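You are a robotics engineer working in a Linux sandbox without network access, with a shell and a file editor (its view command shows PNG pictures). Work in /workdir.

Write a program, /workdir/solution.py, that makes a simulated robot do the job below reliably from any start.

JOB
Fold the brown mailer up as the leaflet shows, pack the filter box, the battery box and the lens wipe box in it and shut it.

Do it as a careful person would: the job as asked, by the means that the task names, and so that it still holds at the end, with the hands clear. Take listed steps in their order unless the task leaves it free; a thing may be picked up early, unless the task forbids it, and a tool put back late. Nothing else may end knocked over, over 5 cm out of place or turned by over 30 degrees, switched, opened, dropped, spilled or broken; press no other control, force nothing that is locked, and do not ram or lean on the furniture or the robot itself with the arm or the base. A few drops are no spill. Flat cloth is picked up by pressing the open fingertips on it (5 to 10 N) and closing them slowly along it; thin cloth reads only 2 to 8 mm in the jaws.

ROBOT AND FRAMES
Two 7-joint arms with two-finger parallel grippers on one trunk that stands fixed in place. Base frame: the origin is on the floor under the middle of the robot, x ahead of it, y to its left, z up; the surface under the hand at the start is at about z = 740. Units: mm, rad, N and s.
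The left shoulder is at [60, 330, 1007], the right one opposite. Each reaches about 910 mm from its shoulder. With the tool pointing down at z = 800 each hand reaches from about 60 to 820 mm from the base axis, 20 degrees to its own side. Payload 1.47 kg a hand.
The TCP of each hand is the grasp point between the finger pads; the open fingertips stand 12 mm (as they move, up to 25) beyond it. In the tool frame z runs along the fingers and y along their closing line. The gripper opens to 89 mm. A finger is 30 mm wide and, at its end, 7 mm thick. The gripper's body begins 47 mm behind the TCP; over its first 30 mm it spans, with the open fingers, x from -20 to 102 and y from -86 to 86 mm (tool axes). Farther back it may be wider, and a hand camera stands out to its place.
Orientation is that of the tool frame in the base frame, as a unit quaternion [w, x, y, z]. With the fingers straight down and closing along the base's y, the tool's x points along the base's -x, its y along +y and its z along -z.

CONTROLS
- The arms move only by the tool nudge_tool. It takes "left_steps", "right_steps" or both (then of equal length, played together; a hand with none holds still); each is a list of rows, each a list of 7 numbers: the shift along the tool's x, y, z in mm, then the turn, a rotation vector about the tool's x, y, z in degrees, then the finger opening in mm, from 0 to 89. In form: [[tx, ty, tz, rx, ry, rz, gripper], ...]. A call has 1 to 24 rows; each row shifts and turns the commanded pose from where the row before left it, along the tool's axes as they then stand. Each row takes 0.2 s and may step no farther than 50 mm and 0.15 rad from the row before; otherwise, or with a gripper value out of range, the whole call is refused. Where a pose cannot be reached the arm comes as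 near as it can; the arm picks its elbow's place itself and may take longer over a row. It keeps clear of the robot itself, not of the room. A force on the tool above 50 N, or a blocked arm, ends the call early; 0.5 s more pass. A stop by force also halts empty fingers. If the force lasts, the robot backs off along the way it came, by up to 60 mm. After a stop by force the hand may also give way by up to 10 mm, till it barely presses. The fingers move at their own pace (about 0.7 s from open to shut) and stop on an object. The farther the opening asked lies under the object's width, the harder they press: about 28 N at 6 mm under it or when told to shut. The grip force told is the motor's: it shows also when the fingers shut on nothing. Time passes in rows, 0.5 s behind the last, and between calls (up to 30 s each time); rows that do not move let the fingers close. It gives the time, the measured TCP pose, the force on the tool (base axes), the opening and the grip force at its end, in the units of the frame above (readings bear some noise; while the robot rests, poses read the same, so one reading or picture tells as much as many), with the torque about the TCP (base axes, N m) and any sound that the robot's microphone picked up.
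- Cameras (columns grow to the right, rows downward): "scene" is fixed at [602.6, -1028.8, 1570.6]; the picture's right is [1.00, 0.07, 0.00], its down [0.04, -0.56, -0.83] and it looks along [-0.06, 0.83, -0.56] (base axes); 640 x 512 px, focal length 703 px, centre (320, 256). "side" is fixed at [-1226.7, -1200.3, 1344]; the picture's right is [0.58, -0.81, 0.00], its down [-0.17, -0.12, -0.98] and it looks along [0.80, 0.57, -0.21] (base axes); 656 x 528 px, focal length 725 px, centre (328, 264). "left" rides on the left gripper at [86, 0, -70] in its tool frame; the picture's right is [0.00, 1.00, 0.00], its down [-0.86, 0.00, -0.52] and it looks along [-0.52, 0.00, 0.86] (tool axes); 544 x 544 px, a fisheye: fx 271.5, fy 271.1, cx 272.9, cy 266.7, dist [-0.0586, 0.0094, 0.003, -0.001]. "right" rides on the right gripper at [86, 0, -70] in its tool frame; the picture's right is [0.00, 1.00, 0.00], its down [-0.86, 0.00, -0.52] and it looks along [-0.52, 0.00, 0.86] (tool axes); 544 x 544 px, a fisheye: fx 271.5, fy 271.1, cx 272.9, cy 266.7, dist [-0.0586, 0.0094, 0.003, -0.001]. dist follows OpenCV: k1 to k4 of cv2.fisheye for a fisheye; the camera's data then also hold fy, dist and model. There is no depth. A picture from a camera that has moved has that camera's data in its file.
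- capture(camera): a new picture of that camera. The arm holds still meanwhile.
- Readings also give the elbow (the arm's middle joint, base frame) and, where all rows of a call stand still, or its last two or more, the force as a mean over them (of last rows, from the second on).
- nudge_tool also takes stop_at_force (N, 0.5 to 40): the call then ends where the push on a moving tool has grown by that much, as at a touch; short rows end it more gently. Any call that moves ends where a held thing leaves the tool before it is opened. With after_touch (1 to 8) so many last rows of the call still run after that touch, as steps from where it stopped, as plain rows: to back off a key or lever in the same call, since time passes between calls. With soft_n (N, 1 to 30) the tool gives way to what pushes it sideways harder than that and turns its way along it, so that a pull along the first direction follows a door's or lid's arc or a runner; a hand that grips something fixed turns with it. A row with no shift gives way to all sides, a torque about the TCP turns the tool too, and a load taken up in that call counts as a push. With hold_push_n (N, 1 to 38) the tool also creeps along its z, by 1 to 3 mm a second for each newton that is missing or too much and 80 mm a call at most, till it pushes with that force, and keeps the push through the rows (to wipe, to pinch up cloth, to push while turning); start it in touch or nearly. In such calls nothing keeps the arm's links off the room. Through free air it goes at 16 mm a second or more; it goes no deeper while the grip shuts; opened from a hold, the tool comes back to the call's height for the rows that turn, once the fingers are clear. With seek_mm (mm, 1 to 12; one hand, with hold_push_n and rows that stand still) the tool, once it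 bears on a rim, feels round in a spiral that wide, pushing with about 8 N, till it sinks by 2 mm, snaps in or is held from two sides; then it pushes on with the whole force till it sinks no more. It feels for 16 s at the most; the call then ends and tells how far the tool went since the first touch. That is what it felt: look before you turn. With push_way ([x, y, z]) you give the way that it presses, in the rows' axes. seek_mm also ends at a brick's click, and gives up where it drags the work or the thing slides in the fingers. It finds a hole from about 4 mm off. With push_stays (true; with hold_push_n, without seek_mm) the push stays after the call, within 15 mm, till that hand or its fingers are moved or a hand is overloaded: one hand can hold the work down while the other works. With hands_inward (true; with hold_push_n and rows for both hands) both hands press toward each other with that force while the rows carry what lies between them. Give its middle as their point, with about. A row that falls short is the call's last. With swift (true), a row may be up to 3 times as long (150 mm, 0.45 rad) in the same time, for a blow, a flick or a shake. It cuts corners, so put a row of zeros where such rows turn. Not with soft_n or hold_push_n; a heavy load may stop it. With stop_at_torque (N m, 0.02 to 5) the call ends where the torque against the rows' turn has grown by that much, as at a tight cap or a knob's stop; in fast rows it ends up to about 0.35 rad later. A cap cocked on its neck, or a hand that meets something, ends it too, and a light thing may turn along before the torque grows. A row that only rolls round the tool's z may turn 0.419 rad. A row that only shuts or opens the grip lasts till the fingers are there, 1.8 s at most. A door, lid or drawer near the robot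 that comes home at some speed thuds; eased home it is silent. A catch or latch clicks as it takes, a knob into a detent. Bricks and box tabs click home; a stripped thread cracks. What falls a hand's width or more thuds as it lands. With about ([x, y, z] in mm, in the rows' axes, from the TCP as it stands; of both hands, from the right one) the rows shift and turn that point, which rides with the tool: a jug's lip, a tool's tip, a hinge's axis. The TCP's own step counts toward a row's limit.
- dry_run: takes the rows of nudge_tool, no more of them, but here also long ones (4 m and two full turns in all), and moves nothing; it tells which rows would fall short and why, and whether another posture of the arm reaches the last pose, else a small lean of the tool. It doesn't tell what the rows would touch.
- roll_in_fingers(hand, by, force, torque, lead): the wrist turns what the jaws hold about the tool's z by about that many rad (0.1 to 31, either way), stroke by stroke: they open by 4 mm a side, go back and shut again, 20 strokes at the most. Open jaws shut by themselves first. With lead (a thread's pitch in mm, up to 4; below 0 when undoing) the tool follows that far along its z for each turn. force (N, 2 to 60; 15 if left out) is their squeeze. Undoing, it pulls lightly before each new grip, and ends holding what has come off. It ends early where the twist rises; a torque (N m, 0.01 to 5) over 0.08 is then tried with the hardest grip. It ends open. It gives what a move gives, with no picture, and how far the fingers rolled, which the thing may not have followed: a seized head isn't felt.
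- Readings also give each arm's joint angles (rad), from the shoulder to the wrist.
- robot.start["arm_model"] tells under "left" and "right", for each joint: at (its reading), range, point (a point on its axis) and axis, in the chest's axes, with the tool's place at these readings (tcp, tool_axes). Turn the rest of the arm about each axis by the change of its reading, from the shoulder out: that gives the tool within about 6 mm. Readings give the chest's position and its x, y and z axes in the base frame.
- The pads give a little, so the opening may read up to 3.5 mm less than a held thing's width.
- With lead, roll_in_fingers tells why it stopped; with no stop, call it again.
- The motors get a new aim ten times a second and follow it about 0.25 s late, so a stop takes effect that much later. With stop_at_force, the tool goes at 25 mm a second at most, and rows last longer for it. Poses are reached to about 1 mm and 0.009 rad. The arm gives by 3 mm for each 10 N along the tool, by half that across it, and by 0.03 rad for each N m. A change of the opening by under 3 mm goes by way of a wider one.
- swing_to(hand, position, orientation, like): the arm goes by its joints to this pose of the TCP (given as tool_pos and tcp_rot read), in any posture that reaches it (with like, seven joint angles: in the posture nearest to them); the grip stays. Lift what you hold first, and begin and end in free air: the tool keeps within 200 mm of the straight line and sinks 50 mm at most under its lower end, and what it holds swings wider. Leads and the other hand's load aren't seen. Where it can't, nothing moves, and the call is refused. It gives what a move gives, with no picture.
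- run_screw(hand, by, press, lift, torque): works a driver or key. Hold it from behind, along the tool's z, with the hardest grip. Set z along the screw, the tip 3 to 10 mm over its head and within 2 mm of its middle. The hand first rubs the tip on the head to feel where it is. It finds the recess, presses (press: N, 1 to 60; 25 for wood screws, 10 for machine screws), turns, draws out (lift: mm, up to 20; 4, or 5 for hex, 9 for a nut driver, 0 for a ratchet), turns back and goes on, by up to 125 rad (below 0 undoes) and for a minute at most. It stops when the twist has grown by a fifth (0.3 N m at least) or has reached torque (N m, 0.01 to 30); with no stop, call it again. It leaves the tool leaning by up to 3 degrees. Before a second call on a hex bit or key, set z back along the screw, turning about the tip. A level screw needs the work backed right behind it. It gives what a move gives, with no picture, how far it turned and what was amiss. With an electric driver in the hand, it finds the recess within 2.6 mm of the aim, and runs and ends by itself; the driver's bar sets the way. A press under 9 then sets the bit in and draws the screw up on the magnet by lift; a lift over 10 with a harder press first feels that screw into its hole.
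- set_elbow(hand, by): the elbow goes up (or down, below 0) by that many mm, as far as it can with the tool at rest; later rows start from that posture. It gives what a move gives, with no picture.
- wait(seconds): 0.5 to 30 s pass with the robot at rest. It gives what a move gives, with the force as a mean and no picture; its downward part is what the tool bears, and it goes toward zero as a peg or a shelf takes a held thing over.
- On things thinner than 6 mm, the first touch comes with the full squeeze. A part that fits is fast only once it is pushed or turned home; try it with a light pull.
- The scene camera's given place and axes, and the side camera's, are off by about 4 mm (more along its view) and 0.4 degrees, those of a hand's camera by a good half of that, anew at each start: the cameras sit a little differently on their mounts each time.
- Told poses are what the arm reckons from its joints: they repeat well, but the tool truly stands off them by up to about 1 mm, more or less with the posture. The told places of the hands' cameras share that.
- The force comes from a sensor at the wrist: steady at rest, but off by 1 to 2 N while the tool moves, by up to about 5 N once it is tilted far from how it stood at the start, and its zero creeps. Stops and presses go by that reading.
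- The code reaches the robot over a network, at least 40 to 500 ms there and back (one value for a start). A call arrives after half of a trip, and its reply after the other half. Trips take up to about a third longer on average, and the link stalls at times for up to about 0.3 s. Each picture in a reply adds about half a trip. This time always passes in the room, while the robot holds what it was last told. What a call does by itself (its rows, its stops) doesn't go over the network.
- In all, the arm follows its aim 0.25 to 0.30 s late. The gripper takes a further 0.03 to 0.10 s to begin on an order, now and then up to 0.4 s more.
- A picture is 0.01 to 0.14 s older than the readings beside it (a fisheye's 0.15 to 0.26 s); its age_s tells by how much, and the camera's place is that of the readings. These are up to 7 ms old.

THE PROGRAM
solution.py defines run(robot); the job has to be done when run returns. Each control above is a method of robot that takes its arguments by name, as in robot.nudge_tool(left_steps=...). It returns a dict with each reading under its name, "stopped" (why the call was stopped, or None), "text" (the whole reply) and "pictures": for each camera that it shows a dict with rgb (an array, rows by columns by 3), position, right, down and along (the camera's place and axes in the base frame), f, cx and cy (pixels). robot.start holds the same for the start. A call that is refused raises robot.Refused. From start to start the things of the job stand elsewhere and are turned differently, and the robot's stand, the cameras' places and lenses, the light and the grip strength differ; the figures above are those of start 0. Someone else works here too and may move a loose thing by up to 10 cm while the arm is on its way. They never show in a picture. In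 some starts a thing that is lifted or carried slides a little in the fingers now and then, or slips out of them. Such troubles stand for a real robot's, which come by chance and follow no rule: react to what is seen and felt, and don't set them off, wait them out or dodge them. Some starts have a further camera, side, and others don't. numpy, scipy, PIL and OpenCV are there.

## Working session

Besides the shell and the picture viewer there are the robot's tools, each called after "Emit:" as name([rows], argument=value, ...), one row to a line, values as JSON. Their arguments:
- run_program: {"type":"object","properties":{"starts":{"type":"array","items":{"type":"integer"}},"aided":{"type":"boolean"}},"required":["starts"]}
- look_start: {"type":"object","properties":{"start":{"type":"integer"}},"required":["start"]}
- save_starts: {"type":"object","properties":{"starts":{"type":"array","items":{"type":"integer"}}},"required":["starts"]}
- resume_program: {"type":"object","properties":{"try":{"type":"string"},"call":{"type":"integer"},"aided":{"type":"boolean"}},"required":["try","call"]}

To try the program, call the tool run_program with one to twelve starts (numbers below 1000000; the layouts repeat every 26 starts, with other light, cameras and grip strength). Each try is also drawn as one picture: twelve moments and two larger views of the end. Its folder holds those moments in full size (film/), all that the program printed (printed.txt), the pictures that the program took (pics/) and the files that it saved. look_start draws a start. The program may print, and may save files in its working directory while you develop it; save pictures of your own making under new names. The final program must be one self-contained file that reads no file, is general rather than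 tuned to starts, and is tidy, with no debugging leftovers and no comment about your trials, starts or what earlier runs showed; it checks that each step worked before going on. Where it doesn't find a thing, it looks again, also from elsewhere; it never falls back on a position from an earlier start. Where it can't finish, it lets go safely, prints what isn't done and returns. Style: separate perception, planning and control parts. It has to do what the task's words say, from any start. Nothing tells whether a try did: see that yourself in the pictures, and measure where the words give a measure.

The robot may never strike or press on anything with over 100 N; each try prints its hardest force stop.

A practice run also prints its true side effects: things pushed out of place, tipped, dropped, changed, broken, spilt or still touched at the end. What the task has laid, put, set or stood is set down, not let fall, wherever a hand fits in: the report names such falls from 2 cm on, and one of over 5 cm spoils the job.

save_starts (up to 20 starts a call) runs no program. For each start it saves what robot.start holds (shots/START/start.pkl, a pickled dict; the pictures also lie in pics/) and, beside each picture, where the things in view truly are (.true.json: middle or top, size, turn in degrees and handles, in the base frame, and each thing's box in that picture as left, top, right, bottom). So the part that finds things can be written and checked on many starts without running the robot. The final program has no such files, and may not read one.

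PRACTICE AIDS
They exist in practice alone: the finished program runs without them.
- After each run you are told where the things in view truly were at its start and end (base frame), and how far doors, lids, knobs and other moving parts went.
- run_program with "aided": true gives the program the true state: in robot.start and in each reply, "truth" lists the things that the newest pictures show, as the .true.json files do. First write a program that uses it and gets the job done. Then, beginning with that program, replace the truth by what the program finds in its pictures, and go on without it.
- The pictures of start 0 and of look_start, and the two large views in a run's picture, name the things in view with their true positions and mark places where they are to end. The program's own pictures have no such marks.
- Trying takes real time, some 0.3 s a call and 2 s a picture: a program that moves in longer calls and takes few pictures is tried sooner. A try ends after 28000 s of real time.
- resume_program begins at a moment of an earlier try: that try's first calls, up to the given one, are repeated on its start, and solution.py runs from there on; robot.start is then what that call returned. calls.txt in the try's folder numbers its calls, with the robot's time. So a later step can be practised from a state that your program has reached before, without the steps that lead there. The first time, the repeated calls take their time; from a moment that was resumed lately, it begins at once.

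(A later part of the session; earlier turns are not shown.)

```bash
cd /workdir && cat src/a_geom.py src/b_model.py
```

```text
"""Folds the brown mailer, packs the three small boxes in it and shuts it.

Parts: geometry and models, perception, planning, control, and the job itself.
Lengths are in mm, forces in N, angles in degrees (joint angles in rad).
"""
import copy
import math
from collections import namedtuple

import cv2
import numpy as np
from scipy.spatial.transform import Rotation

# ---------------------------------------------------------------------------
# Geometry
# ---------------------------------------------------------------------------

HANDS = ("left", "right")
SIDE = {"left": -1.0, "right": 1.0}
END = {"front": -1.0, "back": 1.0}
OTHER = {"left": "right", "right": "left"}
X, Y, Z = np.eye(3)


class Trouble(Exception):
    """A step did not work and could not be put right."""


def vec(*values):
    return np.array(values, float)


def unit(v):
    return v / np.linalg.norm(v)


def sin(angle):
    return math.sin(math.radians(angle))


def cos(angle):
    return math.cos(math.radians(angle))


def wrap(angle, period=360.0):
    return (angle + period / 2) % period - period / 2


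def ramp(t, ts, values):
    return float(np.interp(t, ts, values))


def spin(axis, angle):
    """Rotation matrix about a unit axis."""
    x, y, z = axis
    k = np.array([[0, -z, y], [z, 0, -x], [-y, x, 0]])
    return np.eye(3) + sin(angle) * k + (1 - cos(angle)) * k @ k


def pose(position=(0, 0, 0), rotation=None):
    m = np.eye(4)
    m[:3, 3] = position
    if rotation is not None:
        m[:3, :3] = rotation
    return m


def about(point, axis, angle):
    """The motion that turns space about a line."""
    r = spin(axis, angle)
    return pose(np.asarray(point) - r @ point, r)


def inverse(m):
    return pose(-m[:3, :3].T @ m[:3, 3], m[:3, :3].T)


def carry(m, points):
    return np.asarray(points, float) @ m[:3, :3].T + m[:3, 3]


def rotvec(r):
    return Rotation.from_matrix(r).as_rotvec()


def blend(a, b, t):
    turn = Rotation.from_rotvec(t * rotvec(a[:3, :3].T @ b[:3, :3])).as_matrix()
    return pose(a[:3, 3] + t * (b[:3, 3] - a[:3, 3]), a[:3, :3] @ turn)


def apart(a, b):
    """Distance and angle between two poses."""
    return (float(np.linalg.norm(a[:3, 3] - b[:3, 3])),
            math.degrees(np.linalg.norm(rotvec(a[:3, :3].T @ b[:3, :3]))))


def flat_pose(x, y, yaw, z):
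    return pose((x, y, z), spin(Z, yaw))


def yaw_of(m):
    return math.degrees(math.atan2(m[1, 0], m[0, 0]))


# ---------------------------------------------------------------------------
# Models: the mailer, the gripper, the arm
# ---------------------------------------------------------------------------
# The mailer's frame lies on the table under the middle of its floor: x toward its
# right side wall, y toward its lid.

TABLE_TOP = 740.0
OPEN = 89.0
LEVER = 200.0
CARD = 3.0
MID = CARD / 2
FLOOR_X, FLOOR_Y, WALL = 98.3, 61.5, 63.0
EAR_X, EAR_END = 95.0, 151.5
ROLL_X, INNER_X, INNER_END = 161.5, 168.3, 229.5
LID_Y, TUCK_Y, TUCK_END = 124.4, 244.2, 301.0
WING_X, WING_END = 87.0, 141.0
RIM = 66.2

Item = namedtuple("Item", "width length height")
ITEMS = {"battery box": Item(44.0, 64.0, 22.0), "lens wipe box": Item(48.0, 68.0, 18.0),
         "filter box": Item(54.0, 54.0, 17.0)}


def mirrored(points):
    return [(-x, y) for x, y in reversed(points)]


def build_panels():
    """name: (parent, point on the crease, its axis, outline when flat)."""
    notch = [(11 * cos(a), -LID_Y + 11 * sin(a)) for a in (180, 135, 90, 45, 0)]
    tuck = [(83, TUCK_Y), (83, 283), (80.5, 292), (74, 298.5), (65, TUCK_END)]
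    panels = {
        "floor": (None, None, None, [(-FLOOR_X, -FLOOR_Y), (FLOOR_X, -FLOOR_Y),
                                     (FLOOR_X, FLOOR_Y), (-FLOOR_X, FLOOR_Y)]),
        "front": ("floor", (0, -FLOOR_Y), -X, [(-EAR_X, -FLOOR_Y), (-EAR_X, -LID_Y), *notch,
                                               (EAR_X, -LID_Y), (EAR_X, -FLOOR_Y)]),
        "back": ("floor", (0, FLOOR_Y), X, [(-EAR_X, FLOOR_Y), (EAR_X, FLOOR_Y),
                                            (EAR_X, LID_Y), (-EAR_X, LID_Y)]),
        "lid": ("back", (0, LID_Y), X, [(-WING_X, LID_Y), (WING_X, LID_Y),
                                        (WING_X, TUCK_Y), (-WING_X, TUCK_Y)]),
        "tuck": ("lid", (0, TUCK_Y), X, tuck + mirrored(tuck)),
    }
    ear = [(EAR_X, 63.5), (148, 64), (EAR_END, 68), (EAR_END, 107), (127, 120), (EAR_X, 123)]
    wing = [(WING_X, 126), (100, 129), (112, 138), (124, 152), (WING_END, 180),
            (WING_END, 219), (WING_X, 237)]
    right = {
        "back ear": ("back", EAR_X, ear),
        "front ear": ("front", EAR_X, [(x, -y) for x, y in reversed(ear)]),
        "wing": ("lid", WING_X, wing),
        "outer": ("floor", FLOOR_X, [(FLOOR_X, -62.5), (ROLL_X, -62.5), (ROLL_X, 62.5), (FLOOR_X, 62.5)]),
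        "top": ("{} outer", ROLL_X, [(ROLL_X, -58.5), (INNER_X, -58.5), (INNER_X, 58.5), (ROLL_X, 58.5)]),
        "inner": ("{} top", INNER_X, [(INNER_X, -58.5), (INNER_END, -55.3), (INNER_END, 55.3), (INNER_X, 58.5)]),
    }
    for hand, s in SIDE.items():
        for name, (parent, x, outline) in right.items():
            panels[f"{hand} {name}"] = (parent.format(hand), (s * x, 0), -s * Y,
                                        outline if s > 0 else mirrored(outline))
    return panels


PANELS = build_panels()


def panel_pose(name, folds):
    """The motion that takes a panel from flat to where these crease angles put it."""
    parent, point, axis, _ = PANELS[name]
    if parent is None:
        return np.eye(4)
    return panel_pose(parent, folds) @ about(vec(*point, MID), axis, folds.get(name, 0.0))


def tip_reach(opening):
    """How far the fingertips stand beyond the TCP."""
    return math.sqrt(55.0 ** 2 - (opening / 2 - 9.0) ** 2) - 30.0


def finger_thickness(above_tip):
    return 7.0 + 0.42 * above_tip


class Arm:
    """Kinematics of one arm, in the base frame."""

    def __init__(self, start, hand):
        model = start["arm_model"][hand]
        chest = pose(start["chest position"], np.array(start["chest axes"], float).T)
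        self.zero = np.array(model["at"])
        self.low, self.high = np.array(model["range"]).T
        self.points = carry(chest, model["point"])
        self.axes = np.array([unit(chest[:3, :3] @ a) for a in model["axis"]])
        turn = Rotation.from_matrix(np.array(model["tool_axes"]).T).as_matrix()
        self.tool = chest @ pose(model["tcp"], turn)

    def forward(self, joints):
        """The tool's pose, the joints' places and their axes."""
        m, points, axes = np.eye(4), [], []
        for point, axis, turn in zip(self.points, self.axes, np.degrees(joints - self.zero)):
            points.append(m[:3, :3] @ point + m[:3, 3])
            axes.append(m[:3, :3] @ axis)
            m = m @ about(point, axis, turn)
        return m @ self.tool, np.array(points), np.array(axes)

    def reach(self, joints):
        """The tool's pose, the joints' places, and how the joints move the tool."""
        tool, points, axes = self.forward(joints)
        return tool, points, np.vstack([np.cross(axes, tool[:3, 3] - points).T, LEVER * axes.T])

    def solve(self, goal, joints, rounds=40):
        """The nearest joint angles that reach a pose, and by how much they miss it."""
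        joints = np.array(joints, float)
        for _ in range(rounds):
            tool, _, jac = self.reach(joints)
            miss = np.r_[goal[:3, 3] - tool[:3, 3], LEVER * rotvec(goal[:3, :3] @ tool[:3, :3].T)]
            if np.linalg.norm(miss) < 0.3:
                break
            step = jac.T @ np.linalg.solve(jac @ jac.T + 25 * np.eye(6), miss)
            joints = np.clip(joints + step * min(1.0, 0.4 / np.abs(step).max()), self.low, self.high)
        return joints, float(np.linalg.norm(miss))
```

```bash
cd /workdir && cat src/c_see.py
```

```text
# ---------------------------------------------------------------------------
# Perception
# ---------------------------------------------------------------------------

MAILER = "mailer"
# Weights of red, green and blue that bring a thing out against the table.
TINTS = {MAILER: (1.0, 0.0, -1.0), "lens wipe box": (1.0, -1.0, 0.0),
         "battery box": (-1.0, 0.0, 1.0), "filter box": (-1.0, 1.0, 0.0)}
CAMERA_PLAY = vec(2.5, 2.5, 4.0, 0.25, 0.25, 0.25)
GRAIN = 4.0
LEFT_LIMIT = 420.0


class Area(namedtuple("Area", "x0 x1 y0 y1")):
    """A level rectangle; its maps have a row for each x and a column for each y."""

    def points(self, z=TABLE_TOP, step=GRAIN):
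        x, y = np.meshgrid(np.arange(self.x0, self.x1, step), np.arange(self.y0, self.y1, step), indexing="ij")
        return np.dstack([x, y, np.full(x.shape, z)])

    def look_up(self, image, points):
        cells = np.round((points[..., :2] - (self.x0, self.y0)) / GRAIN).astype(int)
        cells = np.clip(cells, 0, np.array(image.shape) - 1)
        return image[cells[..., 0], cells[..., 1]]

    def drawn(self, outlines):
        """A map that is 1 inside these polygons."""
        image = np.zeros(self.points().shape[:2], np.float32)
        for outline in outlines:
            cells = (np.asarray(outline)[:, 1::-1] - (self.y0, self.x0)) / GRAIN
            cv2.fillPoly(image, [np.round(16 * cells).astype(np.int32)], 1.0, shift=4)
        return image


TABLE = Area(120.0, 1080.0, -720.0, 720.0)


class Lens:
    """Where a hand camera stands and how it draws."""

    def __init__(self, picture):
        self.place = np.array(picture["position"], float)
        self.axes = np.array([picture["right"], picture["down"], picture["along"]], float)
        self.focal = vec(picture["f"], picture.get("fy", picture["f"]))
        self.centre = vec(picture["cx"], picture["cy"])
        self.bend = [*picture["dist"][::-1], 1.0] if picture.get("model") == "fisheye" else None

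    def project(self, points, error):
        """Pixels of points, for a camera that sits askew by error (a shift in mm, a turn in degrees)."""
        seen = (points - self.place) @ self.axes.T
        seen = seen + error[:3] + np.cross(np.radians(error[3:]), seen)
        off_axis = np.hypot(seen[..., 0], seen[..., 1]) + 1e-9
        angle = np.minimum(np.arctan2(off_axis, seen[..., 2]), 1.5)
        radius = np.tan(angle) if self.bend is None else angle * np.polyval(self.bend, angle ** 2)
        return self.centre + self.focal * seen[..., :2] * (radius / off_axis)[..., None]


def sample(image, pixels):
    pixels = np.asarray(pixels, np.float32)
    return cv2.remap(image, pixels[..., 0], pixels[..., 1], cv2.INTER_LINEAR)


class View:
    """A picture from a hand with open fingers, its colours given as multiples of the table's."""

    def __init__(self, picture, error):
        self.lens, self.error = Lens(picture), error
        rgb = np.asarray(picture["rgb"], np.float32) + 2.0
        across, down = np.moveaxis((np.dstack(np.indices(rgb.shape[:2])[::-1]) - self.lens.centre) / self.lens.focal, 2, 0)
        fingers = (down > 0.14) & (np.abs(across) > 0.27) | (down > 0.5)
        self.clear = ((np.hypot(across, down) < 1.02) & ~fingers).astype(np.float32)
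        spots = self.project(Area(200, 950, -560, 460).points(step=10))
        colours = sample(rgb, spots)[sample(self.clear, spots) > 0.99]
        self.rgb = rgb / np.median(colours[colours[:, 2] >= np.percentile(colours[:, 2], 65)], axis=0)

    def project(self, points):
        return self.lens.project(points, self.error)

    def past(self, parts):
        """The view without what these parts hide."""
        view = copy.copy(self)
        view.clear = self.clear * (1 - cv2.dilate(silhouette(self, parts), np.ones((3, 3), np.uint8)))
        return view

    def tint(self, thing):
        return cv2.GaussianBlur(self.rgb @ np.float32(TINTS[thing]), (0, 0), 0.7)

    def mask(self, thing):
        """The pixels that have a thing's colour."""
        rgb = cv2.GaussianBlur(self.rgb, (0, 0), 0.9)
        red, green, blue = np.moveaxis(np.log(rgb), 2, 0)
        found = {MAILER: (red - blue > 0.25) & (green - blue > 0.4 * (red - blue)) & (red > green),
                 "lens wipe box": (red - green > 0.45) & (green - blue < 0.3 * (red - blue)),
                 "battery box": (blue - red > 0.4) & (blue > green),
                 "filter box": (green - red > 0.25) & (green > blue)}[thing]
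        return (found & (rgb.max(axis=2) > 0.2)).astype(np.float32)


def top_view(views, layer, z=TABLE_TOP):
    """A layer of the views laid on a level plane, and where any of them sees that plane."""
    points, total, weight = TABLE.points(z), 0.0, 0.0
    for view in views:
        pixels = view.project(points)
        nearness = (300 / np.linalg.norm(points - view.lens.place, axis=2)) ** 6 * (sample(view.clear, pixels) > 0.99)
        total, weight = total + nearness * sample(layer(view), pixels), weight + nearness
    return (total / (weight + 1e-12)).astype(np.float32), weight > 0


class Prism:
    """A flat part: its faces, and points along its edges with the ways that those run."""

    def __init__(self, outline, height, spacing):
        def line(a, b):
            return np.linspace(a, b, max(2, round(np.linalg.norm(b - a) / spacing) + 1))
        corners = [vec(*corner, 0) for corner in outline]
        low = [line(a, b) for a, b in zip(corners, corners[1:] + corners[:1])]
        high = [edge + height * Z for edge in low]
        posts = [line(corner, corner + height * Z) for corner in corners] if height > spacing else []
        self.faces = [np.vstack(low), np.vstack(high)] + [np.vstack([a, b[::-1]]) for a, b in zip(low, high)]
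        self.points = np.vstack([(edge[1:] + edge[:-1]) / 2 for edge in low + high + posts])
        self.ways = np.vstack([[unit(edge[1] - edge[0])] * (len(edge) - 1) for edge in low + high + posts])


PANEL_PRISMS = {name: Prism(panel[3], CARD, 6.0) for name, panel in PANELS.items()}


def rectangle(width, length):
    return [(-width / 2, -length / 2), (width / 2, -length / 2), (width / 2, length / 2), (-width / 2, length / 2)]


def mailer_parts(frame, folds):
    return [(prism, frame @ panel_pose(name, folds)) for name, prism in PANEL_PRISMS.items()]


def silhouette(view, parts, zoom=1):
    image = np.zeros(zoom * np.array(view.clear.shape), np.float32)
    for prism, place in parts:
        pixels = (view.project(carry(place, np.vstack(prism.faces))) + 0.5) * zoom - 0.5
        for face in np.split(np.round(16 * pixels).astype(np.int32), np.cumsum([len(f) for f in prism.faces[:-1]])):
            cv2.fillPoly(image, [face], 1.0, shift=4)
    return image


Edges = namedtuple("Edges", "part point normal found sought")


def find_edges(view, tint, parts, reach):
    """Looks across the parts' outline, this many pixels either way, for where their tint ends."""
    zoom = 3
    cover = silhouette(view, parts, zoom)
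    part = np.concatenate([[i] * len(prism.points) for i, (prism, _) in enumerate(parts)])
    point = np.vstack([prism.points for prism, _ in parts])
    pixels = view.project(np.vstack([carry(place, prism.points) for prism, place in parts]))
    along = view.project(np.vstack([carry(place, prism.points + prism.ways) for prism, place in parts])) - pixels
    along /= np.linalg.norm(along, axis=1, keepdims=True) + 1e-9
    normal = along[:, ::-1] * (1, -1)

    def across(offsets):
        return pixels[:, None] + normal[:, None] * np.asarray(offsets)[:, None]

    def covered(offsets):
        return sample(cover, (across(offsets) + 0.5) * zoom - 0.5)
    normal *= np.where(covered([1.5]) > covered([-1.5]), -1.0, 1.0)
    offsets = np.arange(-reach - 2.5, reach + 2.6, 0.5)
    outline = (covered([0.6, 2, 4]).max(axis=1) < 0.5) & (covered([-1.5, -3]).min(axis=1) > 0.5)
    outline &= sample(view.clear, across(offsets[[0, -1]])).min(axis=1) > 0.99
    profile = sum(sample(tint, across(offsets) + k * along[:, None]) for k in (-1.5, 0, 1.5)) / 3
    fall = profile[:, :-4] - profile[:, 4:]
    best = 3 + np.argmax(fall[:, 3:-3], axis=1)
    near = np.maximum(np.take_along_axis(fall, best[:, None] + np.arange(-3, 4), axis=1), 1e-6) ** 2
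    offset = offsets[best + 2] + 0.5 * (near @ np.arange(-3, 4)) / near.sum(axis=1)
    inside, outside = np.take_along_axis(profile, best[:, None] + (-2, 6), axis=1).T
    good = outline & (inside - outside > 0.06) & (outside < 0.55 * inside)
    return Edges(part[good], point[good], normal[good], (pixels + normal * offset[:, None])[good], int(outline.sum()))


Fit = namedtuple("Fit", "values share count")


def fit_outline(views, thing, build, guess, spread, reaches=(18, 11, 6, 4, 4), calibrate=False):
    """Adjusts the values that build(values) makes a thing's parts of, until its outline meets the pictures.

    The outline is sought within each of the reaches in turn. With calibrate, the errors of the views' cameras are adjusted as well. The share tells how much of the
    outline was then found in its place."""
    errors = list({id(view.error): view.error for view in views}.values()) if calibrate else []
    prior = np.concatenate([guess, [0.0], *[np.zeros(6)] * len(errors)])
    spreads = np.concatenate([spread, [0.5], *[CAMERA_PLAY] * len(errors)])
    state = np.concatenate([guess, [0.0], *errors])
    tints, count = [view.tint(thing) for view in views], len(guess)

    def misses(state, found):
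        for k, error in enumerate(errors):
            error[:] = state[count + 1 + 6 * k:][:6]
        places = np.array([place for _, place in build(state[:count])])
        gaps = []
        for view, edges in zip(views, found):
            points = np.einsum("nij,nj->ni", places[edges.part, :3, :3], edges.point) + places[edges.part, :3, 3]
            gaps.append(np.sum((view.project(points) - edges.found) * edges.normal, axis=1) + state[count])
        return np.concatenate(gaps)
    for reach in reaches:
        parts = build(state[:count])
        scales = [view.lens.focal[0] / np.linalg.norm(parts[0][1][:3, 3] - view.lens.place) for view in views]
        found = [find_edges(view, tint, parts, max(2, round(reach * scale))) for view, tint, scale in zip(views, tints, scales)]
        for _ in range(4):
            gaps = misses(state, found)
            slopes = np.column_stack([(misses(state + 0.01 * k, found) - gaps) / 0.01 for k in np.eye(len(state))])
            trust = 1 / (1 + (gaps / max(0.5, 0.25 * reach * max(scales))) ** 2)
            state = state - np.linalg.solve(slopes.T @ (trust[:, None] * slopes) + np.diag(spreads ** -2.0),
                                            slopes.T @ (trust * gaps) + (state - prior) / spreads ** 2)
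    met = int(np.sum(np.abs(misses(state, found)) < 1.5))
    return Fit(state[:count], met / max(1, sum(edges.sought for edges in found)), met)


def on_table(x, y, yaw):
    return flat_pose(x, y, yaw, TABLE_TOP)


def fit_mailer(views, frame, folds, loose=(), **options):
    """The mailer's frame and folds near the given ones, and the fit. Only the loose creases are measured."""
    def read(values):
        return on_table(*values[:3]), {**folds, **dict(zip(loose, values[3:]))}
    guess = [*frame[:2, 3], yaw_of(frame), *(folds.get(name, 0.0) for name in loose)]
    fit = fit_outline(views, MAILER, lambda values: mailer_parts(*read(values)), guess,
                      [30, 30, 15] + [8] * len(loose), **options)
    return (*read(fit.values), fit)


def mismatch(views, masks, parts):
    return sum(float(np.sum(view.clear * np.abs(silhouette(view, parts) - mask))) for view, mask in zip(views, masks))


def shift_search(views, masks, frame, folds):
    """The frame near this one in which most of the mailer falls on brown."""
    points = np.vstack([carry(place, prism.points[::7]) for prism, place in mailer_parts(np.eye(4), folds)])
    frames = [frame @ flat_pose(x, y, turn, 0) for x in range(-135, 136, 15) for y in range(-135, 136, 15)
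              for turn in range(-32, 33, 8)]
    placed = np.array([carry(m, points) for m in frames])
    scores = sum(sample(view.clear * (2 * mask - 1), view.project(placed)).sum(axis=1) for view, mask in zip(views, masks))
    return frames[int(np.argmax(scores))]


def measure_mailer(views, frame, before, expected):
    """The mailer's frame and folds after a step that was to bring some creases to the expected angles. Or None."""
    masks = [view.mask(MAILER) for view in views]
    for moved in (False, True):
        folds = {**before, **expected}
        guess = shift_search(views, masks, frame, folds) if moved else frame
        guess, folds, fit = fit_mailer(views, guess, folds, list(folds))
        for name in expected:
            unbent = before.get(name, 0.0)
            options = [{**folds, name: angle} for angle in (folds[name], (folds[name] + unbent) / 2, unbent)]
            costs = [mismatch(views, masks, mailer_parts(guess, option)) for option in options]
            if min(costs) < costs[0] - 120:
                guess, folds, fit = fit_mailer(views, guess, options[int(np.argmin(costs))], list(folds))
        if fit.share > 0.8 and fit.count > 100:
            return guess, folds
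    return None


def find_blank(views):
    """The frame of the flat blank, or None. Fitting its outline also tells how the cameras sit."""
    brown, seen = top_view(views, lambda view: view.mask(MAILER))
    patch, best = Area(-328, 329, -328, 329), (-math.inf,)
    for turn in range(0, 360, 4):
        inside = patch.drawn([carry(on_table(0, 0, turn), prism.faces[0]) for prism in PANEL_PRISMS.values()])
        pattern = 2 * inside - cv2.dilate(inside, np.ones((7, 7), np.uint8))
        score = cv2.filter2D((2 * brown - 1) * seen, -1, pattern, borderType=cv2.BORDER_CONSTANT)
        row, column = np.unravel_index(np.argmax(score), score.shape)
        best = max(best, (float(score[row, column]), TABLE.x0 + GRAIN * row, TABLE.y0 + GRAIN * column, turn))
    frame, _, fit = fit_mailer(views, on_table(*best[1:]), {}, calibrate=True)
    return frame if fit.share > 0.6 and fit.count > 150 else None


Lying = namedtuple("Lying", "frame size share")


def find_item(views, name, floor=TABLE_TOP, wholly=True):
    """How an item lies on a level at that height, or None. It may lie on any of its faces."""
    flat, best = ITEMS[name], None
    colour, _ = top_view(views, lambda view: view.mask(name), floor + 0.7 * flat.height)
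    amount = cv2.boxFilter(colour, -1, (19, 19), normalize=False) * GRAIN ** 2
    points = TABLE.points()[..., :2]
    spots = points[(colour > 0.4) & (np.linalg.norm(points - points[amount >= 0.95 * amount.max()].mean(axis=0), axis=2) < 62)]
    if amount.max() < 300 or len(spots) < 10:
        return None
    middle, _, turn = cv2.minAreaRect(np.float32(spots))
    for size in (flat, Item(flat.height, flat.length, flat.width), Item(flat.height, flat.width, flat.length)):
        prism = Prism(rectangle(size.width, size.length), size.height, 3.0)

        def build(values):
            return [(prism, flat_pose(*values, floor))]
        for more in (0, 90, 45, 135):
            fit = fit_outline(views, name, build, [*middle, turn + more], [30, 30, 30], (14, 9, 5, 3, 2))
            if best is None or fit.share > best.share:
                shapes = [silhouette(view, build(fit.values)) > 0 for view in views]
                if not wholly or any(shape.any() and view.clear[shape].mean() > 0.97 for view, shape in zip(views, shapes)):
                    best = Lying(flat_pose(*fit.values, floor), size, fit.share)
            if more and best and best.share > 0.7:
                return best
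    return best if best and best.share > 0.6 else None


Room = namedtuple("Room", "edge within leaflet")


def distances(mask):
    """How far each cell of a map is from the nearest one that is set."""
    return GRAIN * cv2.distanceTransform((mask < 0.5).astype(np.uint8), cv2.DIST_L2, 5)


def straight_edges(colour, usable):
    """The rows of a map along which its colour changes from one row to the next."""
    change = np.linalg.norm(np.roll(colour, 1, axis=0) - np.roll(colour, -1, axis=0), axis=2)
    line = vec(*(np.median(row[use]) if use.sum() > 35 else 0.0 for row, use in zip(change, usable)))
    return np.flatnonzero((line > 0.1) & (line >= np.roll(line, 1)) & (line >= np.roll(line, -1)))


def find_room(views, blank):
    """The table's front edge, and maps of how far a place is within the table and from the leaflet. Or None."""
    (red, seen), (green, _), (blue, _) = (top_view(views, lambda view: np.log(view.rgb[..., k])) for k in range(3))
    colour = cv2.GaussianBlur(np.dstack([green, 3 * (red - blue), 3 * (red - green)]), (0, 0), 1.0)
    x, y, _ = np.moveaxis(TABLE.points(), 2, 0)
    from_blank = distances(TABLE.drawn([carry(blank, prism.faces[0]) for prism in PANEL_PRISMS.values()]))
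    usable = (from_blank > 16) & (distances(~seen) > 12)
    fronts = x[straight_edges(colour, usable & (y > -450) & (y < 300) & (x < 560)), 0]
    if not len(fronts):
        return None
    edge = float(fronts.max())
    ends = y[0, straight_edges(colour.transpose(1, 0, 2), (usable & (x > edge + 20) & (y < -440)).T)]
    brown = top_view(views, lambda view: view.mask(MAILER))[0] * ((from_blank > 12) & (x > edge + 300) & (y > -150))
    drawings = cv2.morphologyEx((brown > 0.5).astype(np.uint8), cv2.MORPH_OPEN, np.ones((3, 3), np.uint8)) > 0
    leaflet = np.zeros(seen.shape, np.float32)
    if drawings.any():
        spots = np.column_stack([x[drawings], y[drawings]])
        leaflet = TABLE.drawn([cv2.convexHull(np.float32(np.vstack([spots, spots + (400, 0), spots + (0, 400)])))[:, 0]])
    table = seen & (x > edge) & (y > ends.max(initial=TABLE.y0)) & (y < LEFT_LIMIT)
    return Room(edge, distances(~table), np.minimum(distances(leaflet), 1000.0) - 30.0)
```

```bash
cd /workdir && cat src/d_plan.py
```

```text
# ---------------------------------------------------------------------------
# Planning
# ---------------------------------------------------------------------------
# A path is a list of (tool pose, opening). Paths for the mailer are in the mailer's frame.

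CRUISE = 330.0
ELBOW_LIMIT, ELBOW_HEIGHT, NIMBLE = 385.0, 1100.0, 60.0


def tool_pose(tip, back, camera, opening=0.0):
    """The tool with the middle between its fingertips at tip and its body toward back."""
    z = -unit(back)
    x = unit(camera - z * (camera @ z))
    return pose(tip - z * tip_reach(opening), np.column_stack([x, np.cross(z, x), z]))


def shifted(m, shift):
    return pose(m[:3, 3] + shift, m[:3, :3])


def resting(m):
    """The pose raised until the corners of the shut fingertips are as high as their middle was."""
    return shifted(m, (15 * abs(m[2, 0]) + 5 * abs(m[2, 1])) * Z)


def drawn_back(m, distance):
    return shifted(m, -distance * m[:3, 2])


def upright(m, height):
    """The pose over this one at that height, with the tool pointing down."""
    axis = np.cross(m[:3, 2], -Z)
    lean = math.degrees(math.atan2(np.linalg.norm(axis), -m[2, 2]))
    turn = spin(unit(axis), lean) if lean > 1e-3 else np.eye(3)
    return pose((m[0, 3], m[1, 3], height), turn @ m[:3, :3])


def overhead(arm, m):
    """The pose from which a hand goes down to this one: high up, upright and well within reach."""
    away = (m[:3, 3] - arm.points[0]) * (1, 1, 0)
    return upright(shifted(m, -max(0.0, 1 - 620 / np.linalg.norm(away)) * away), TABLE_TOP + CRUISE)


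def steps_along(poses, step=60.0, turn=15.0):
    dense = [poses[0]]
    for goal in poses[1:]:
        begin = dense[-1]
        distance, angle = apart(begin, goal)
        count = round(max(distance / step, angle / turn))
        dense += [blend(begin, goal, i / count) for i in range(1, count + 1)]
    return dense


def strain(arm, joints, poses, enough=math.inf):
    """How badly an arm that starts at these joint angles would follow the poses."""
    worst = 0.0
    for goal in poses:
        after, miss = arm.solve(goal, joints, 12)
        margin = np.minimum(after - arm.low, arm.high - after).min()
        _, links, jac = arm.reach(after)
        worst = max(worst, miss + 10 * max(0.0, 0.3 - margin)
                    + 0.05 * max(0.0, links[2:, 1].max() - ELBOW_LIMIT)
                    + 0.02 * max(0.0, ELBOW_HEIGHT - links[3, 2])
                    + 4 * max(0.0, np.abs(after - joints).max() - 0.4)
                    + 0.08 * max(0.0, NIMBLE - np.linalg.svd(jac, compute_uv=False)[-1])
                    + 0.2 * abs(after[2]) + 0.2 * max(0.0, abs(after[4]) - 1.5))
        if worst >= enough:
            break
        joints = after
    return worst


def best_posture(arm, poses):
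    """Joint angles at the first pose from which the arm follows the rest best, and their strain."""
    poses, tried, best, cost = steps_along(poses), [], None, math.inf
    away = poses[0][:3, 3] - arm.points[0]
    for twist in (0.0, -0.5, 0.5, -1.0, 1.0):
        for wrist in ((0.0, 1.3), (1.5, -0.8), (-1.5, -0.8)):
            for roll in (-2.0, 0.0, 2.0):
                seed = [math.atan2(away[1], away[0]) - twist, 0.5, twist, 1.9, *wrist, roll]
                joints, miss = arm.solve(poses[0], seed, 25)
                if miss < 1.0 and all(np.abs(joints - known).max() > 0.15 for known in tried):
                    tried.append(joints)
                    effort = strain(arm, joints, poses, cost)
                    if effort < cost:
                        best, cost = joints, effort
    return best, cost


def lookout(hand, x, middle, out, outward):
    """A hand upright over the table, this far to its side of the middle, looking outward or inward."""
    side = -SIDE[hand] * Y
    return tool_pose(vec(x, middle, TABLE_TOP + CRUISE - 20) + out * side, Z, -side if outward else side, OPEN)


# The blank is slid between two shut fingertips that stand in opposite inside corners of its outline.
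CAGES = [(vec(side * 159.5, 77.5, 0), vec(-side * 159.5, -77.5, 0)) for side in (1, -1)]
CAGES += [(vec(side * 95.0, 252.0, 0), vec(-side * 159.5, -77.5, 0)) for side in (1, -1)]
BLANK = np.vstack([prism.faces[0][::3] for prism in PANEL_PRISMS.values()])
# What the hands need beside the blank while they fold it.
ELBOW_ROOM = np.vstack([Area(150, 331, -130, 131).points(0, 20).reshape(-1, 3),
                        Area(-290, -189, -60, 61).points(0, 20).reshape(-1, 3)])
ITEM_RADIUS = 42.0
REACH = 700.0


def spread_out(places, points):
    """Points of the blank, for each of its places (x, y, yaw)."""
    turns = np.exp(1j * np.radians(places[:, 2:]))
    flat = (points[:, 0] + 1j * points[:, 1]) * turns + places[:, :1] + 1j * places[:, 1:2]
    return np.dstack([flat.real, flat.imag])


def place_of(frame):
    return vec(*frame[:2, 3], yaw_of(frame))


def nearest(points, item):
    return np.linalg.norm(points - item.frame[:2, 3], axis=-1).min() - ITEM_RADIUS


def work_place(room, items):
    """Where to fold the blank: square before the robot, on the table and clear of the leaflet."""
    def cost(place):
        crowded = max(0.0, 25 - TABLE.look_up(room.leaflet, spread_out(place[None], BLANK)).min())
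        needed = spread_out(place[None], np.vstack([BLANK, ELBOW_ROOM]))
        return (20 * crowded + abs(place[0] - 500) + abs(place[1] + 20)
                + 25 * sum(nearest(needed, item) < 15 for item in items.values()))
    closest = max(465.0, room.edge + 108)
    return min((vec(x, y, -90) for x in np.arange(closest, max(closest, 530) + 1, 10) for y in range(-120, 11, 10)), key=cost)


def cage_works(room, shoulders, places, cage):
    """At which of the blank's places both hands can stand in these corners."""
    tips = spread_out(places, np.array(cage))
    tips = np.take_along_axis(tips, np.argsort(-tips[:, :, 1:], axis=1), axis=1)
    span = tips[:, 0] - tips[:, 1]
    return ((np.abs(span[:, 0]) < 2.1 * span[:, 1]) & (tips[..., 0].min(axis=1) > room.edge + 12)
            & (np.linalg.norm(tips - shoulders, axis=2).max(axis=1) < REACH)
            & (TABLE.look_up(room.leaflet, tips).min(axis=1) > 45))


def between(stops):
    """Places of the blank at short steps through these ones."""
    places = [stops[0][None]]
    for begin, end in zip(stops, stops[1:]):
        count = math.ceil(max(np.linalg.norm((end - begin)[:2]) / 15, abs(end - begin)[2] / 4))
        places.append(np.linspace(begin, end, count + 1)[1:])
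    return np.vstack(places)


def slide_route(room, shoulders, begin, goal, items):
    """The blank's places on its way to the goal."""
    turn = wrap(goal[2] - begin[2])
    first = spread_out(begin[None], BLANK)[0]
    margin = min(15.0, TABLE.look_up(room.leaflet, first).min() - 3)

    def cost(places):
        swept = spread_out(places, BLANK)
        middle = spread_out(places, vec(0, 45, 0)[None])[:, 0]
        faults = (max(0.0, margin - TABLE.look_up(room.leaflet, swept).min())
                  + max(0.0, swept[..., 1].max() - max(LEFT_LIMIT, first[:, 1].max()))
                  + max(0.0, min(220.0, first[:, 0].min()) - swept[..., 0].min())
                  + max(0.0, room.edge + 50 - middle[:, 0].min())
                  + 10 * np.sum(~np.any([cage_works(room, shoulders, places, cage) for cage in CAGES], axis=0)))
        return 20 * faults + len(places) + 15 * sum(nearest(swept, item) < 12 for item in items.values())
    end = vec(*goal[:2], begin[2] + turn)
    routes = [between([begin, end])]
    for x in np.arange(room.edge + 80, 661, 20):
        for y in range(-220, 161, 30):
            routes += [between([begin, vec(x, y, begin[2] + early * turn), vec(x, y, end[2] - early * turn), end])
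                       for early in (0.0, 0.5)]
    return min(routes, key=cost)


def first_stretch(room, shoulders, route):
    """The corners by which the blank gets farthest along its route, and that part of the route."""
    lengths = [int(np.argmin(np.r_[cage_works(room, shoulders, route, cage), False])) for cage in CAGES]
    best = int(np.argmax(lengths))
    return CAGES[best], route[:lengths[best]]


def caging_path(corner, camera, route, height):
    """A shut finger closes in on a corner of the blank, goes along with it and leaves it."""
    def at(place, play):
        return on_table(*place) @ tool_pose(corner + np.sign(corner) * play + height * Z, Z, camera), 0.0
    return [at(route[0], 10.0)] + [at(place, 2.0) for place in route] + [at(route[-1], 8.0)]


def needed_space(route):
    return np.vstack([spread_out(route, np.vstack([BLANK, *(1.1 * np.array(cage) for cage in CAGES[:2])])).reshape(-1, 2),
                      spread_out(route[-1:], ELBOW_ROOM)[0]])


def spare_place(room, shoulder, needed, item, others):
    """A place for an item that is in the way, or None."""
    taken = np.zeros(room.within.shape, np.float32)
    taken[tuple(np.clip(np.round((needed - (TABLE.x0, TABLE.y0)) / GRAIN).astype(int), 0, np.array(taken.shape) - 1).T)] = 1
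    points = TABLE.points()[..., :2]
    reach = np.linalg.norm(points - shoulder, axis=2)
    cost = (np.linalg.norm(points - item.frame[:2, 3], axis=2) + 10 * np.maximum(0, ITEM_RADIUS + 40 - distances(taken))
            + 10 * np.maximum(0, 90 - room.leaflet) + 3 * np.maximum(0, reach - 600))
    good = (distances(taken) > ITEM_RADIUS + 22) & (room.within > 45) & (reach > 280) & (reach < REACH - 20)
    for other in others:
        good &= np.linalg.norm(points - other.frame[:2, 3], axis=2) > 105
    return points[good][np.argmin(cost[good])] if good.any() else None


class Crease:
    """A crease seen along its axis: places and tool poses at a radius and an angle from it."""

    def __init__(self, name, folds=None, along=0.0):
        parent, point, axis, outline = PANELS[name]
        out = np.cross(Z, axis)
        self.reach = max((vec(*corner, 0) - vec(*point, 0)) @ out for corner in outline)
        m = panel_pose(parent, folds or {})
        self.point = carry(m, vec(*point, MID) + along * np.abs(axis))
        self.axis, self.out, self.up = (m[:3, :3] @ v for v in (axis, out, Z))

    def heading(self, angle):
        return cos(angle) * self.out + sin(angle) * self.up

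    def at(self, radius, angle):
        return self.point + radius * self.heading(angle)

    def tool(self, tip, angle, camera, opening):
        return tool_pose(tip, self.heading(angle), camera, opening), opening

    def finger(self, tip, angle, camera, opening):
        """The tool with the pad of its outer finger ending at tip."""
        return self.tool(tip + self.heading(angle + 90) * opening / 2, angle, camera, opening)


LIFT_OPENING = 40.0
LIFT_LEAN = 82.0
OVERLAP = 19.0


def lifting_path(crease, camera, drop):
    """Raises a flat panel by the friction of a pad that bears on its edge, and lets it spring back."""
    stops = [(-5, 5), (-5, 15), (-4.5, 30), (-4, 45), (-3.5, 60), (-3, 72), (-2, 55), (10, 42)]
    return [crease.finger(crease.at(crease.reach + r, a) - drop * Z, LIFT_LEAN, camera, LIFT_OPENING)
            for r, a in stops]


def shovel_path(crease, camera, lean):
    """Gets the outer finger under a slightly raised panel and takes it up until both lie parallel."""
    def under(angle, depth, gap):
        edge = crease.at(crease.reach, angle) - gap * crease.heading(lean + 90)
        return crease.finger(edge - depth * crease.heading(lean), lean, camera, LIFT_OPENING)
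    return [under(33, -10, 13), under(33, OVERLAP - 3, 11), under(35, OVERLAP, 0),
            under((35 + lean) / 2, OVERLAP, 0), under(lean, OVERLAP, 0)]


def ear_grasp(wall, wall_angle, ear_angle, opening=0.0):
    """The right hand on a wall's right ear, slanted so that it keeps off the table."""
    end, ear = END[wall], f"right {wall} ear"
    flat = tool_pose(vec(EAR_X + 36, end * (FLOOR_Y + 32), MID), vec(cos(29), end * sin(29), 0), end * Y, opening)
    return panel_pose(ear, {wall: wall_angle, ear: ear_angle}) @ flat, opening


def wall_path(wall):
    """Overbends a wall by its ear, which has to lie flat by the time the wall is upright."""
    up = [(angle, ramp(angle, (0, 90), (60, 0))) for angle in (10, 20, 30, 45, 60, 75, 90, 105, 120, 138)]
    down = [(115, 0), (90, 0), (82, 12)]
    return [ear_grasp(wall, *angles) for angles in up], [ear_grasp(wall, *angles) for angles in down]


def ear_path(hand, wall):
    """Sweeps an ear inward with the shut fingers, low down and from under the lid's wing."""
    mirror = vec(SIDE[hand], END[wall], 1)
    inward = -0.25 if wall == "back" else -0.05
    stops = [((146, 92), (0.75, 0.3)), ((146, 60), (0.8, 0.1)), ((133, 40), (0.75, 0.6 * inward)),
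             ((113, 29), (0.55, inward)), ((94, 29), (0.3, inward)), ((80, 41), (0.2, inward))]
    path = [(tool_pose(mirror * (*tip, 20), mirror * (*lean, 1), mirror * X), 0.0) for tip, lean in stops]
    return [(drawn_back(path[0][0], 70), 0.0)] + path, path[-2:-5:-1]


def squaring_path(hand):
    """A finger on the top edge of each ear draws the front and the back wall upright."""
    side = SIDE[hand]
    stops = [(100, 66), (68, 66), (63, 58), (60, 50), (57, 42), (54, 34), (51, 28), (38, 28)]
    return [(tool_pose(vec(side * 98, 0, z), vec(0, -0.06, 1), side * X, opening), opening) for z, opening in stops]


def roll_folds(hand, outer, top, inner):
    return {f"{hand} outer": outer, f"{hand} top": top, f"{hand} inner": inner}


def inner_grasp(hand, outer, inner, opening=0.0):
    side = SIDE[hand]
    flat = tool_pose(vec(side * (INNER_END - OVERLAP), 0, MID), side * X, Y, opening)
    return panel_pose(f"{hand} inner", roll_folds(hand, outer, 8, inner)) @ flat, opening


def side_path(hand):
    """Stands an outer wall up by its inner wall."""
    up = [(15, 54), (30, 41), (45, 28), (60, 16), (72, 7), (82, 0)]
    return [inner_grasp(hand, *angles) for angles in up], [inner_grasp(hand, *a) for a in ((65, 14), (48, 28))]


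def straddle(hand, inner, outer, height, tilt=30.0):
    """The tool over a side wall, its pads this far out and their lowest corners this high.

    It leans to the front, so that its palm can press on the wall."""
    tip = vec(SIDE[hand] * (inner + outer) / 2, 12, height + 15 * sin(tilt))
    return tool_pose(tip, vec(0, -sin(tilt), cos(tilt)), -Y, outer - inner), outer - inner


def roll_path(hand):
    """One finger pushes the inner wall over, the other backs the outer wall, and they close on both."""
    over = [(228, 288, 135, 0), (228, 288, 85, 0), (150, 210, 85, 0), (100, 160, 88, 10), (62, 125, 86, 20),
            (55, 125, 73), (55.5, 120, 65), (57, 110, 58), (60, 101, 51), (64, 100, 45)]
    down = [(68, 100, 40), (72, 100, 35), (76, 100, 30), (80, 100, 26), (85, 100, 24), (90, 100, 23)]
    return [straddle(hand, *stop) for stop in over], [straddle(hand, *stop) for stop in down]


def wall_hold(wall):
    return resting(tool_pose(vec(-20, END[wall] * (FLOOR_Y + 22), CARD), Z, -X))


def floor_hold(hand):
    side = SIDE[hand]
    return resting(tool_pose(vec(side * 34, -9, CARD), vec(side * sin(5), -0.03, 1), -Y))


def rim_hold(hand):
    """The shut fingers on the back part of a side wall, leaning away from the lid."""
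    side = SIDE[hand]
    return tool_pose(vec(side * 108.2, 36, RIM - 2.7), vec(side * sin(18), 0, cos(18)), side * X)


HANDOVER = 46.0


def lid_folds(lid, **more):
    return {"front": 90, "back": 90, "lid": lid, **more}


def wing_grasp(hand, lid, wing, opening=0.0):
    side, name = SIDE[hand], f"{hand} wing"
    flat = tool_pose(vec(side * (WING_X + 30), LID_Y + 85, MID), vec(side * sin(13), cos(13), 0), -side * X, opening)
    return panel_pose(name, {**lid_folds(lid), name: wing}) @ flat, opening


def wing_path(hand):
    """Turns a wing in, and lowers the lid by it until the side wall keeps it in."""
    grasp, opening = wing_grasp(hand, 0, 0, 44)
    stops = [(0, 15), (0, 30), (0, 45), (0, 60), (0, 75), (0, 88), (0, 98), (10, 98), (20, 98), (30, 97), (38, 94), (HANDOVER, 89)]
    return ([(drawn_back(grasp, 50), opening), (grasp, opening)], [wing_grasp(hand, *stop) for stop in stops])


def tuck_grasp(hand, lid, tuck, opening=0.0):
    side = SIDE[hand]
    flat = tool_pose(vec(side * 66, TUCK_Y + 40, MID), side * X, -Y, opening)
    return panel_pose("tuck", lid_folds(lid, tuck=tuck)) @ flat, opening


def tuck_path(hand):
    """Takes the tuck flap from the side, sets the lid's crease by it and then bends it down."""
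    grasp, opening = tuck_grasp(hand, HANDOVER, 0, 50)
    lower = [(55, 0), (65, 0), (75, 0), (84, 0)]
    bend = [(74, 10), (65, 25), (58, 40), (54, 55), (52, 70), (52, 81)]
    return ([(drawn_back(grasp, 90), opening), (grasp, opening)],
            *([tuck_grasp(hand, *stop) for stop in stops] for stops in (lower, bend, [(54, 52)])))


def corner_grasp(hand, lid, tuck, on_lid, on_tuck, off=0.0):
    """One fingertip on the lid and one on the tuck flap, this far from the crease between them."""
    folds = lid_folds(lid, tuck=tuck)
    rear = carry(panel_pose("lid", folds), vec(0, TUCK_Y - on_lid, -off))
    front = carry(panel_pose("tuck", folds), vec(0, TUCK_Y + on_tuck, -off))
    opening = float(np.linalg.norm(front - rear))
    return tool_pose((rear + front) / 2, np.cross(front - rear, X), SIDE[hand] * X, opening), opening


def closing_path(hand):
    """Lowers the lid while the tuck flap is bent in far enough to pass behind the front wall."""
    stops = [(48, 45, 20, 48, 8), (56, 50, 26, 47), (56, 68, 40, 44), (56, 84, 52, 40), (56, 100, 55, 37),
             (57, 114, 55, 33), (64, 114, 55, 33), (72, 113, 55, 27), (78, 90, 52, 16), (84, 50, 48, 8), (89, 0, 45, -8)]
    return [corner_grasp(hand, *stop) for stop in stops]


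# Where each item is set down in the mailer, where it is then pushed to, and how it is gripped.
# The square one goes in last, between the others and in front of them, where the fingers have room.
Slot = namedtuple("Slot", "x y pushed_to grip_at tilt")
SLOTS = {"lens wipe box": Slot(14, 19, 54.5, 0, 13), "battery box": Slot(-26, 21, -56.5, 0, 13),
         "filter box": Slot(-2, -19, None, -17, 0)}
SKIM, CARRY = 38.0, 84.0


def item_grasp(size, grip_at, tilt):
    """The tool in an item's frame."""
    tip = vec(0, grip_at, max(3.8, size.height - 20) + 15 * abs(sin(tilt)))
    return tool_pose(tip, vec(0, -sin(tilt), cos(tilt)), -Y, size.width)


def ways_round(item):
    """The item as it is seen from each side from which it can be taken across its narrow width."""
    turns = range(0, 360, 90 if item.size.width == item.size.length else 180)
    return [item.frame @ pose(rotation=spin(Z, turn)) for turn in turns]


def aside_path(item, place, yaw):
    """An item's poses to another place on the table, where it lies along that heading."""
    there = on_table(*place, yaw_of(item) + wrap(yaw - yaw_of(item), 180))
    return [item, shifted(item, SKIM * Z), shifted(there, SKIM * Z), there]


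def staging_place(room, frame, side, others):
    """A place beside the folded mailer from which an item is easily put in."""
    places = [carry(frame, vec(side * x, y, 0))[:2] for x in (230, 290, 350) for y in (-20, 30, -60, 90)]
    return max(places, key=lambda place: min([TABLE.look_up(room.within, place) + 5, 55.0]
                                             + [nearest(place, other) for other in others]))


def carrying_path(frame, slot, item):
    """An item's poses from where it lies, round the upright lid and over the wall, to its slot.

    It turns so that the hand's camera never points at the arm's own shoulder, where the wrist's range ends."""
    x, y, yaw = place_of(inverse(frame) @ item)
    side = math.copysign(1.0, x)
    yaw = -side * ((50 - side * yaw) % 360 - 50)
    beside, ready = side * max(260.0, abs(x)), -side * 35
    stops = [(x, y, yaw, 0), (x, y, yaw, SKIM), (beside, y, yaw, SKIM), (beside, (y - 25) / 2, (yaw + ready) / 2, SKIM),
             (beside, -25, ready, SKIM), (side * 180, -25, ready, SKIM), (side * 160, -25, ready, CARRY),
             (slot.x, -25, 0, CARRY), (slot.x, slot.y, 0, CARRY), (slot.x, slot.y, 0, CARD)]
    return [frame @ flat_pose(*stop) for stop in stops]


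# Points on the gripper, its camera and the wrist, in the tool's frame.
HAND = np.array([(x, y, z) for x, width, z in ((0, 55, 0), (0, 86, -45), (104, 16, -62), (114, 16, -88), (-58, 17, -95),
                                               (42, 0, -200), (-42, 0, -200), (0, 42, -200)) for y in (-width, width)], float)


def crowding(room, tools, frame=None):
    """How far a hand at these poses comes too near to the leaflet, or to the raised lid of a mailer at frame."""
    points = np.vstack([carry(tool, HAND) for tool in steps_along(tools, 25.0)])
    leaning = 0.3 * (points[:, 2] - TABLE_TOP)
    worst = max(0.0, 10 - (TABLE.look_up(room.leaflet, points) + leaning).min())
    if frame is not None:
        x, y, z = carry(inverse(frame), points).T
        worst = max(worst, np.min([WING_END + 15 - np.abs(x), 25 - np.abs(y - FLOOR_Y), 260 - z], axis=0).max())
    return worst


def pushing_path(name, x, y, beyond=0.0):
    """The shut fingers slide an item from where it lies in the mailer to the mailer's side."""
    slot, size = SLOTS[name], ITEMS[name]
    side = math.copysign(1.0, slot.pushed_to)
    behind = side * (size.width / 2 + finger_thickness(size.height - 12))

    def at(middle, z):
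        return resting(tool_pose(vec(middle - behind, min(y, slot.y), z), vec(0, -sin(slot.tilt), cos(slot.tilt)), -Y)), 0.0
    low, end = CARD + 8, slot.pushed_to + side * beyond
    return ([at(x - 7 * side, CARD + 42)], at(x - 7 * side, low)[0], [at(end, low)],
            [at(end - 8 * side, low), at(end - 8 * side, CARRY)])
```

```bash
cd /workdir && cat src/e_control.py
```

```text
# ---------------------------------------------------------------------------
# Control
# ---------------------------------------------------------------------------

SLIPPED = "left the tool"


class Body:
    """The two arms: their readings, and moves given as tool poses in the base frame."""

    def __init__(self, robot):
        self.robot = robot
        self.reading = robot.start
        self.clicks = 0
        self.pressed = {}
        self.arms = {hand: Arm(robot.start, hand) for hand in HANDS}
        self.aim = {hand: self.pose(hand) for hand in HANDS}
        self.opening = {hand: min(OPEN, self.width(hand)) for hand in HANDS}

    def pose(self, hand):
        w, x, y, z = self.reading[hand + "_tcp_rot"]
        return pose(self.reading[hand + "_tool_pos"], Rotation.from_quat([x, y, z, w]).as_matrix())

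    def force(self, hand):
        return np.array(self.reading[hand + "_force"], float)

    def torque(self, hand):
        return np.array(self.reading[hand + "_torque"], float)

    def width(self, hand):
        return float(self.reading[hand + "_width"])

    def joints(self, hand):
        return np.array(self.reading[hand + "_joint angles"], float)

    def picture(self, hand):
        return self.robot.capture(camera=hand)["pictures"][hand]

    def take(self, reading):
        self.reading = reading
        self.clicks += str(reading.get("heard") or "").count("click")

    def wait(self, seconds=0.5):
        self.take(self.robot.wait(seconds=seconds))

    def rows(self, paths, step, turn):
        """Cuts the paths (hand: [(pose, opening), ...]) into rows that are played together."""
        rows = {hand: [] for hand in paths}
        for stops in zip(*paths.values()):
            gaps = [apart(self.aim[hand], goal) for hand, (goal, _) in zip(paths, stops)]
            count = max(1, math.ceil(max(max(d / step, a / turn) for d, a in gaps) - 1e-6))
            for hand, (goal, opening) in zip(paths, stops):
                begin = self.aim[hand]
                if opening is not None:
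                    self.opening[hand] = float(min(OPEN, max(0.0, opening)))
                for i in range(1, count + 1):
                    now = blend(begin, goal, i / count)
                    change = inverse(self.aim[hand]) @ now
                    rows[hand].append([*map(float, change[:3, 3]),
                                       *map(float, np.degrees(rotvec(change[:3, :3]))), self.opening[hand]])
                    self.aim[hand] = now
        return rows

    def move(self, paths, step=40.0, turn=8.0, **options):
        """Plays the paths. Returns why the move was stopped, or None."""
        rows = self.rows(paths, step, turn)
        count = len(next(iter(rows.values())))
        size = math.ceil(count / math.ceil(count / 24))
        for first in range(0, count, size):
            steps = {hand + "_steps": rows[hand][first:first + size] for hand in rows}
            self.take(self.robot.nudge_tool(**steps, **options))
            if self.reading["stopped"]:
                break
        if self.reading["stopped"] or "hold_push_n" in options:
            for hand in paths:
                self.aim[hand] = self.pose(hand)
        return self.reading["stopped"]

    def go(self, hand, path, **options):
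        """A move of one hand that is not meant to be stopped."""
        self.together({hand: path}, **options)

    def together(self, paths, **options):
        stopped = self.move(paths, **options)
        if stopped:
            raise Trouble(f"a move was stopped: {stopped}")

    def work(self, hand, path, **options):
        """A move in which card may come and go between the fingers."""
        for stop in path:
            for _ in range(4):
                stopped = self.move({hand: [stop]}, **options)
                if not stopped:
                    break
                if SLIPPED not in stopped:
                    raise Trouble(f"a move was stopped: {stopped}")

    def touch(self, hand, goal, force=3.0, step=2.0):
        """Moves toward a pose until the hand feels something. Tells whether it did."""
        return bool(self.move({hand: [(goal, None)]}, step=step, stop_at_force=force))

    def grip(self, hand, opening):
        self.work(hand, [(self.aim[hand], opening)])

    def settle(self, hand):
        """Lets the tool give way until it sits square on what it grips."""
        self.move({hand: [(self.aim[hand], None)] * 10}, soft_n=3)
        self.aim[hand] = self.pose(hand)

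    def load(self, hand, force, free, floor):
        """Steps straight down until the tool bears this much more than when free, or gets as low as floor."""
        for _ in range(24):
            push = self.force(hand) - free
            if push[2] > force - 1.5 or self.pose(hand)[2, 3] < floor:
                break
            step = 0.35 * push * (1, 1, 0) - min(4.0, 0.5 * (force - push[2])) * Z
            self.work(hand, [(shifted(self.aim[hand], step), None)], step=2)
            self.note("load", self.width(hand), self.force(hand) - free, self.pose(hand)[2, 3] - 740)

    def press(self, hand, force):
        """From a touch, presses straight down and keeps it up. The arm would give outward under the load."""
        inward = unit((self.arms[hand].points[0] - self.aim[hand][:3, 3]) * (1, 1, 0))
        self.pressed[hand] = force * (0.27 * inward - 0.5 * Z)
        self.go(hand, [(shifted(self.aim[hand], self.pressed[hand]), None)], step=3)
        self.bear_down(hand, force, 4, push_stays=True)

    def unpress(self, hand):
        if hand in self.pressed:
            self.work(hand, [(shifted(self.aim[hand], -self.pressed.pop(hand)), None)], step=3)

    def bear_down(self, hand, force, rows, **options):
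        self.move({hand: [(self.aim[hand], None)] * rows}, hold_push_n=force,
                push_way=[float(v) for v in -self.aim[hand][2, :3]], **options)

    def swing(self, hand, goal, joints):
        x, y, z, w = Rotation.from_matrix(goal[:3, :3]).as_quat()
        try:
            self.take(self.robot.swing_to(hand=hand, position=[float(v) for v in goal[:3, 3]],
                                          orientation=[float(v) for v in (w, x, y, z)], like=[float(v) for v in joints]))
        except self.robot.Refused as refusal:
            raise Trouble(f"the {hand} arm cannot swing there: {refusal}") from None
        self.aim[hand] = self.pose(hand)
        if self.reading["stopped"]:
            raise Trouble(f"a swing was stopped: {self.reading['stopped']}")

    def stand(self, hand, goal):
        """Swings a hand to a pose in free air, unless it is there."""
        distance, angle = apart(self.aim[hand], goal)
        if distance > 25 or angle > 10:
            self.swing(hand, goal, best_posture(self.arms[hand], [goal])[0])

    def stand_both(self, goals):
        """Stands both hands, in the order in which they are not in each other's way."""
        first, second = sorted(HANDS, key=lambda hand: SIDE[hand] * (goals[hand][1, 3] - self.aim[hand][1, 3]))
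        try:
            self.stand(first, goals[first])
        except Trouble:
            first, second = second, first
            self.stand(first, goals[first])
        self.stand(second, goals[second])

    def open_wide(self, hands):
        hands = [hand for hand in hands if self.width(hand) < OPEN - 5]
        if hands:
            self.move({hand: [(self.aim[hand], OPEN)] for hand in hands})
```

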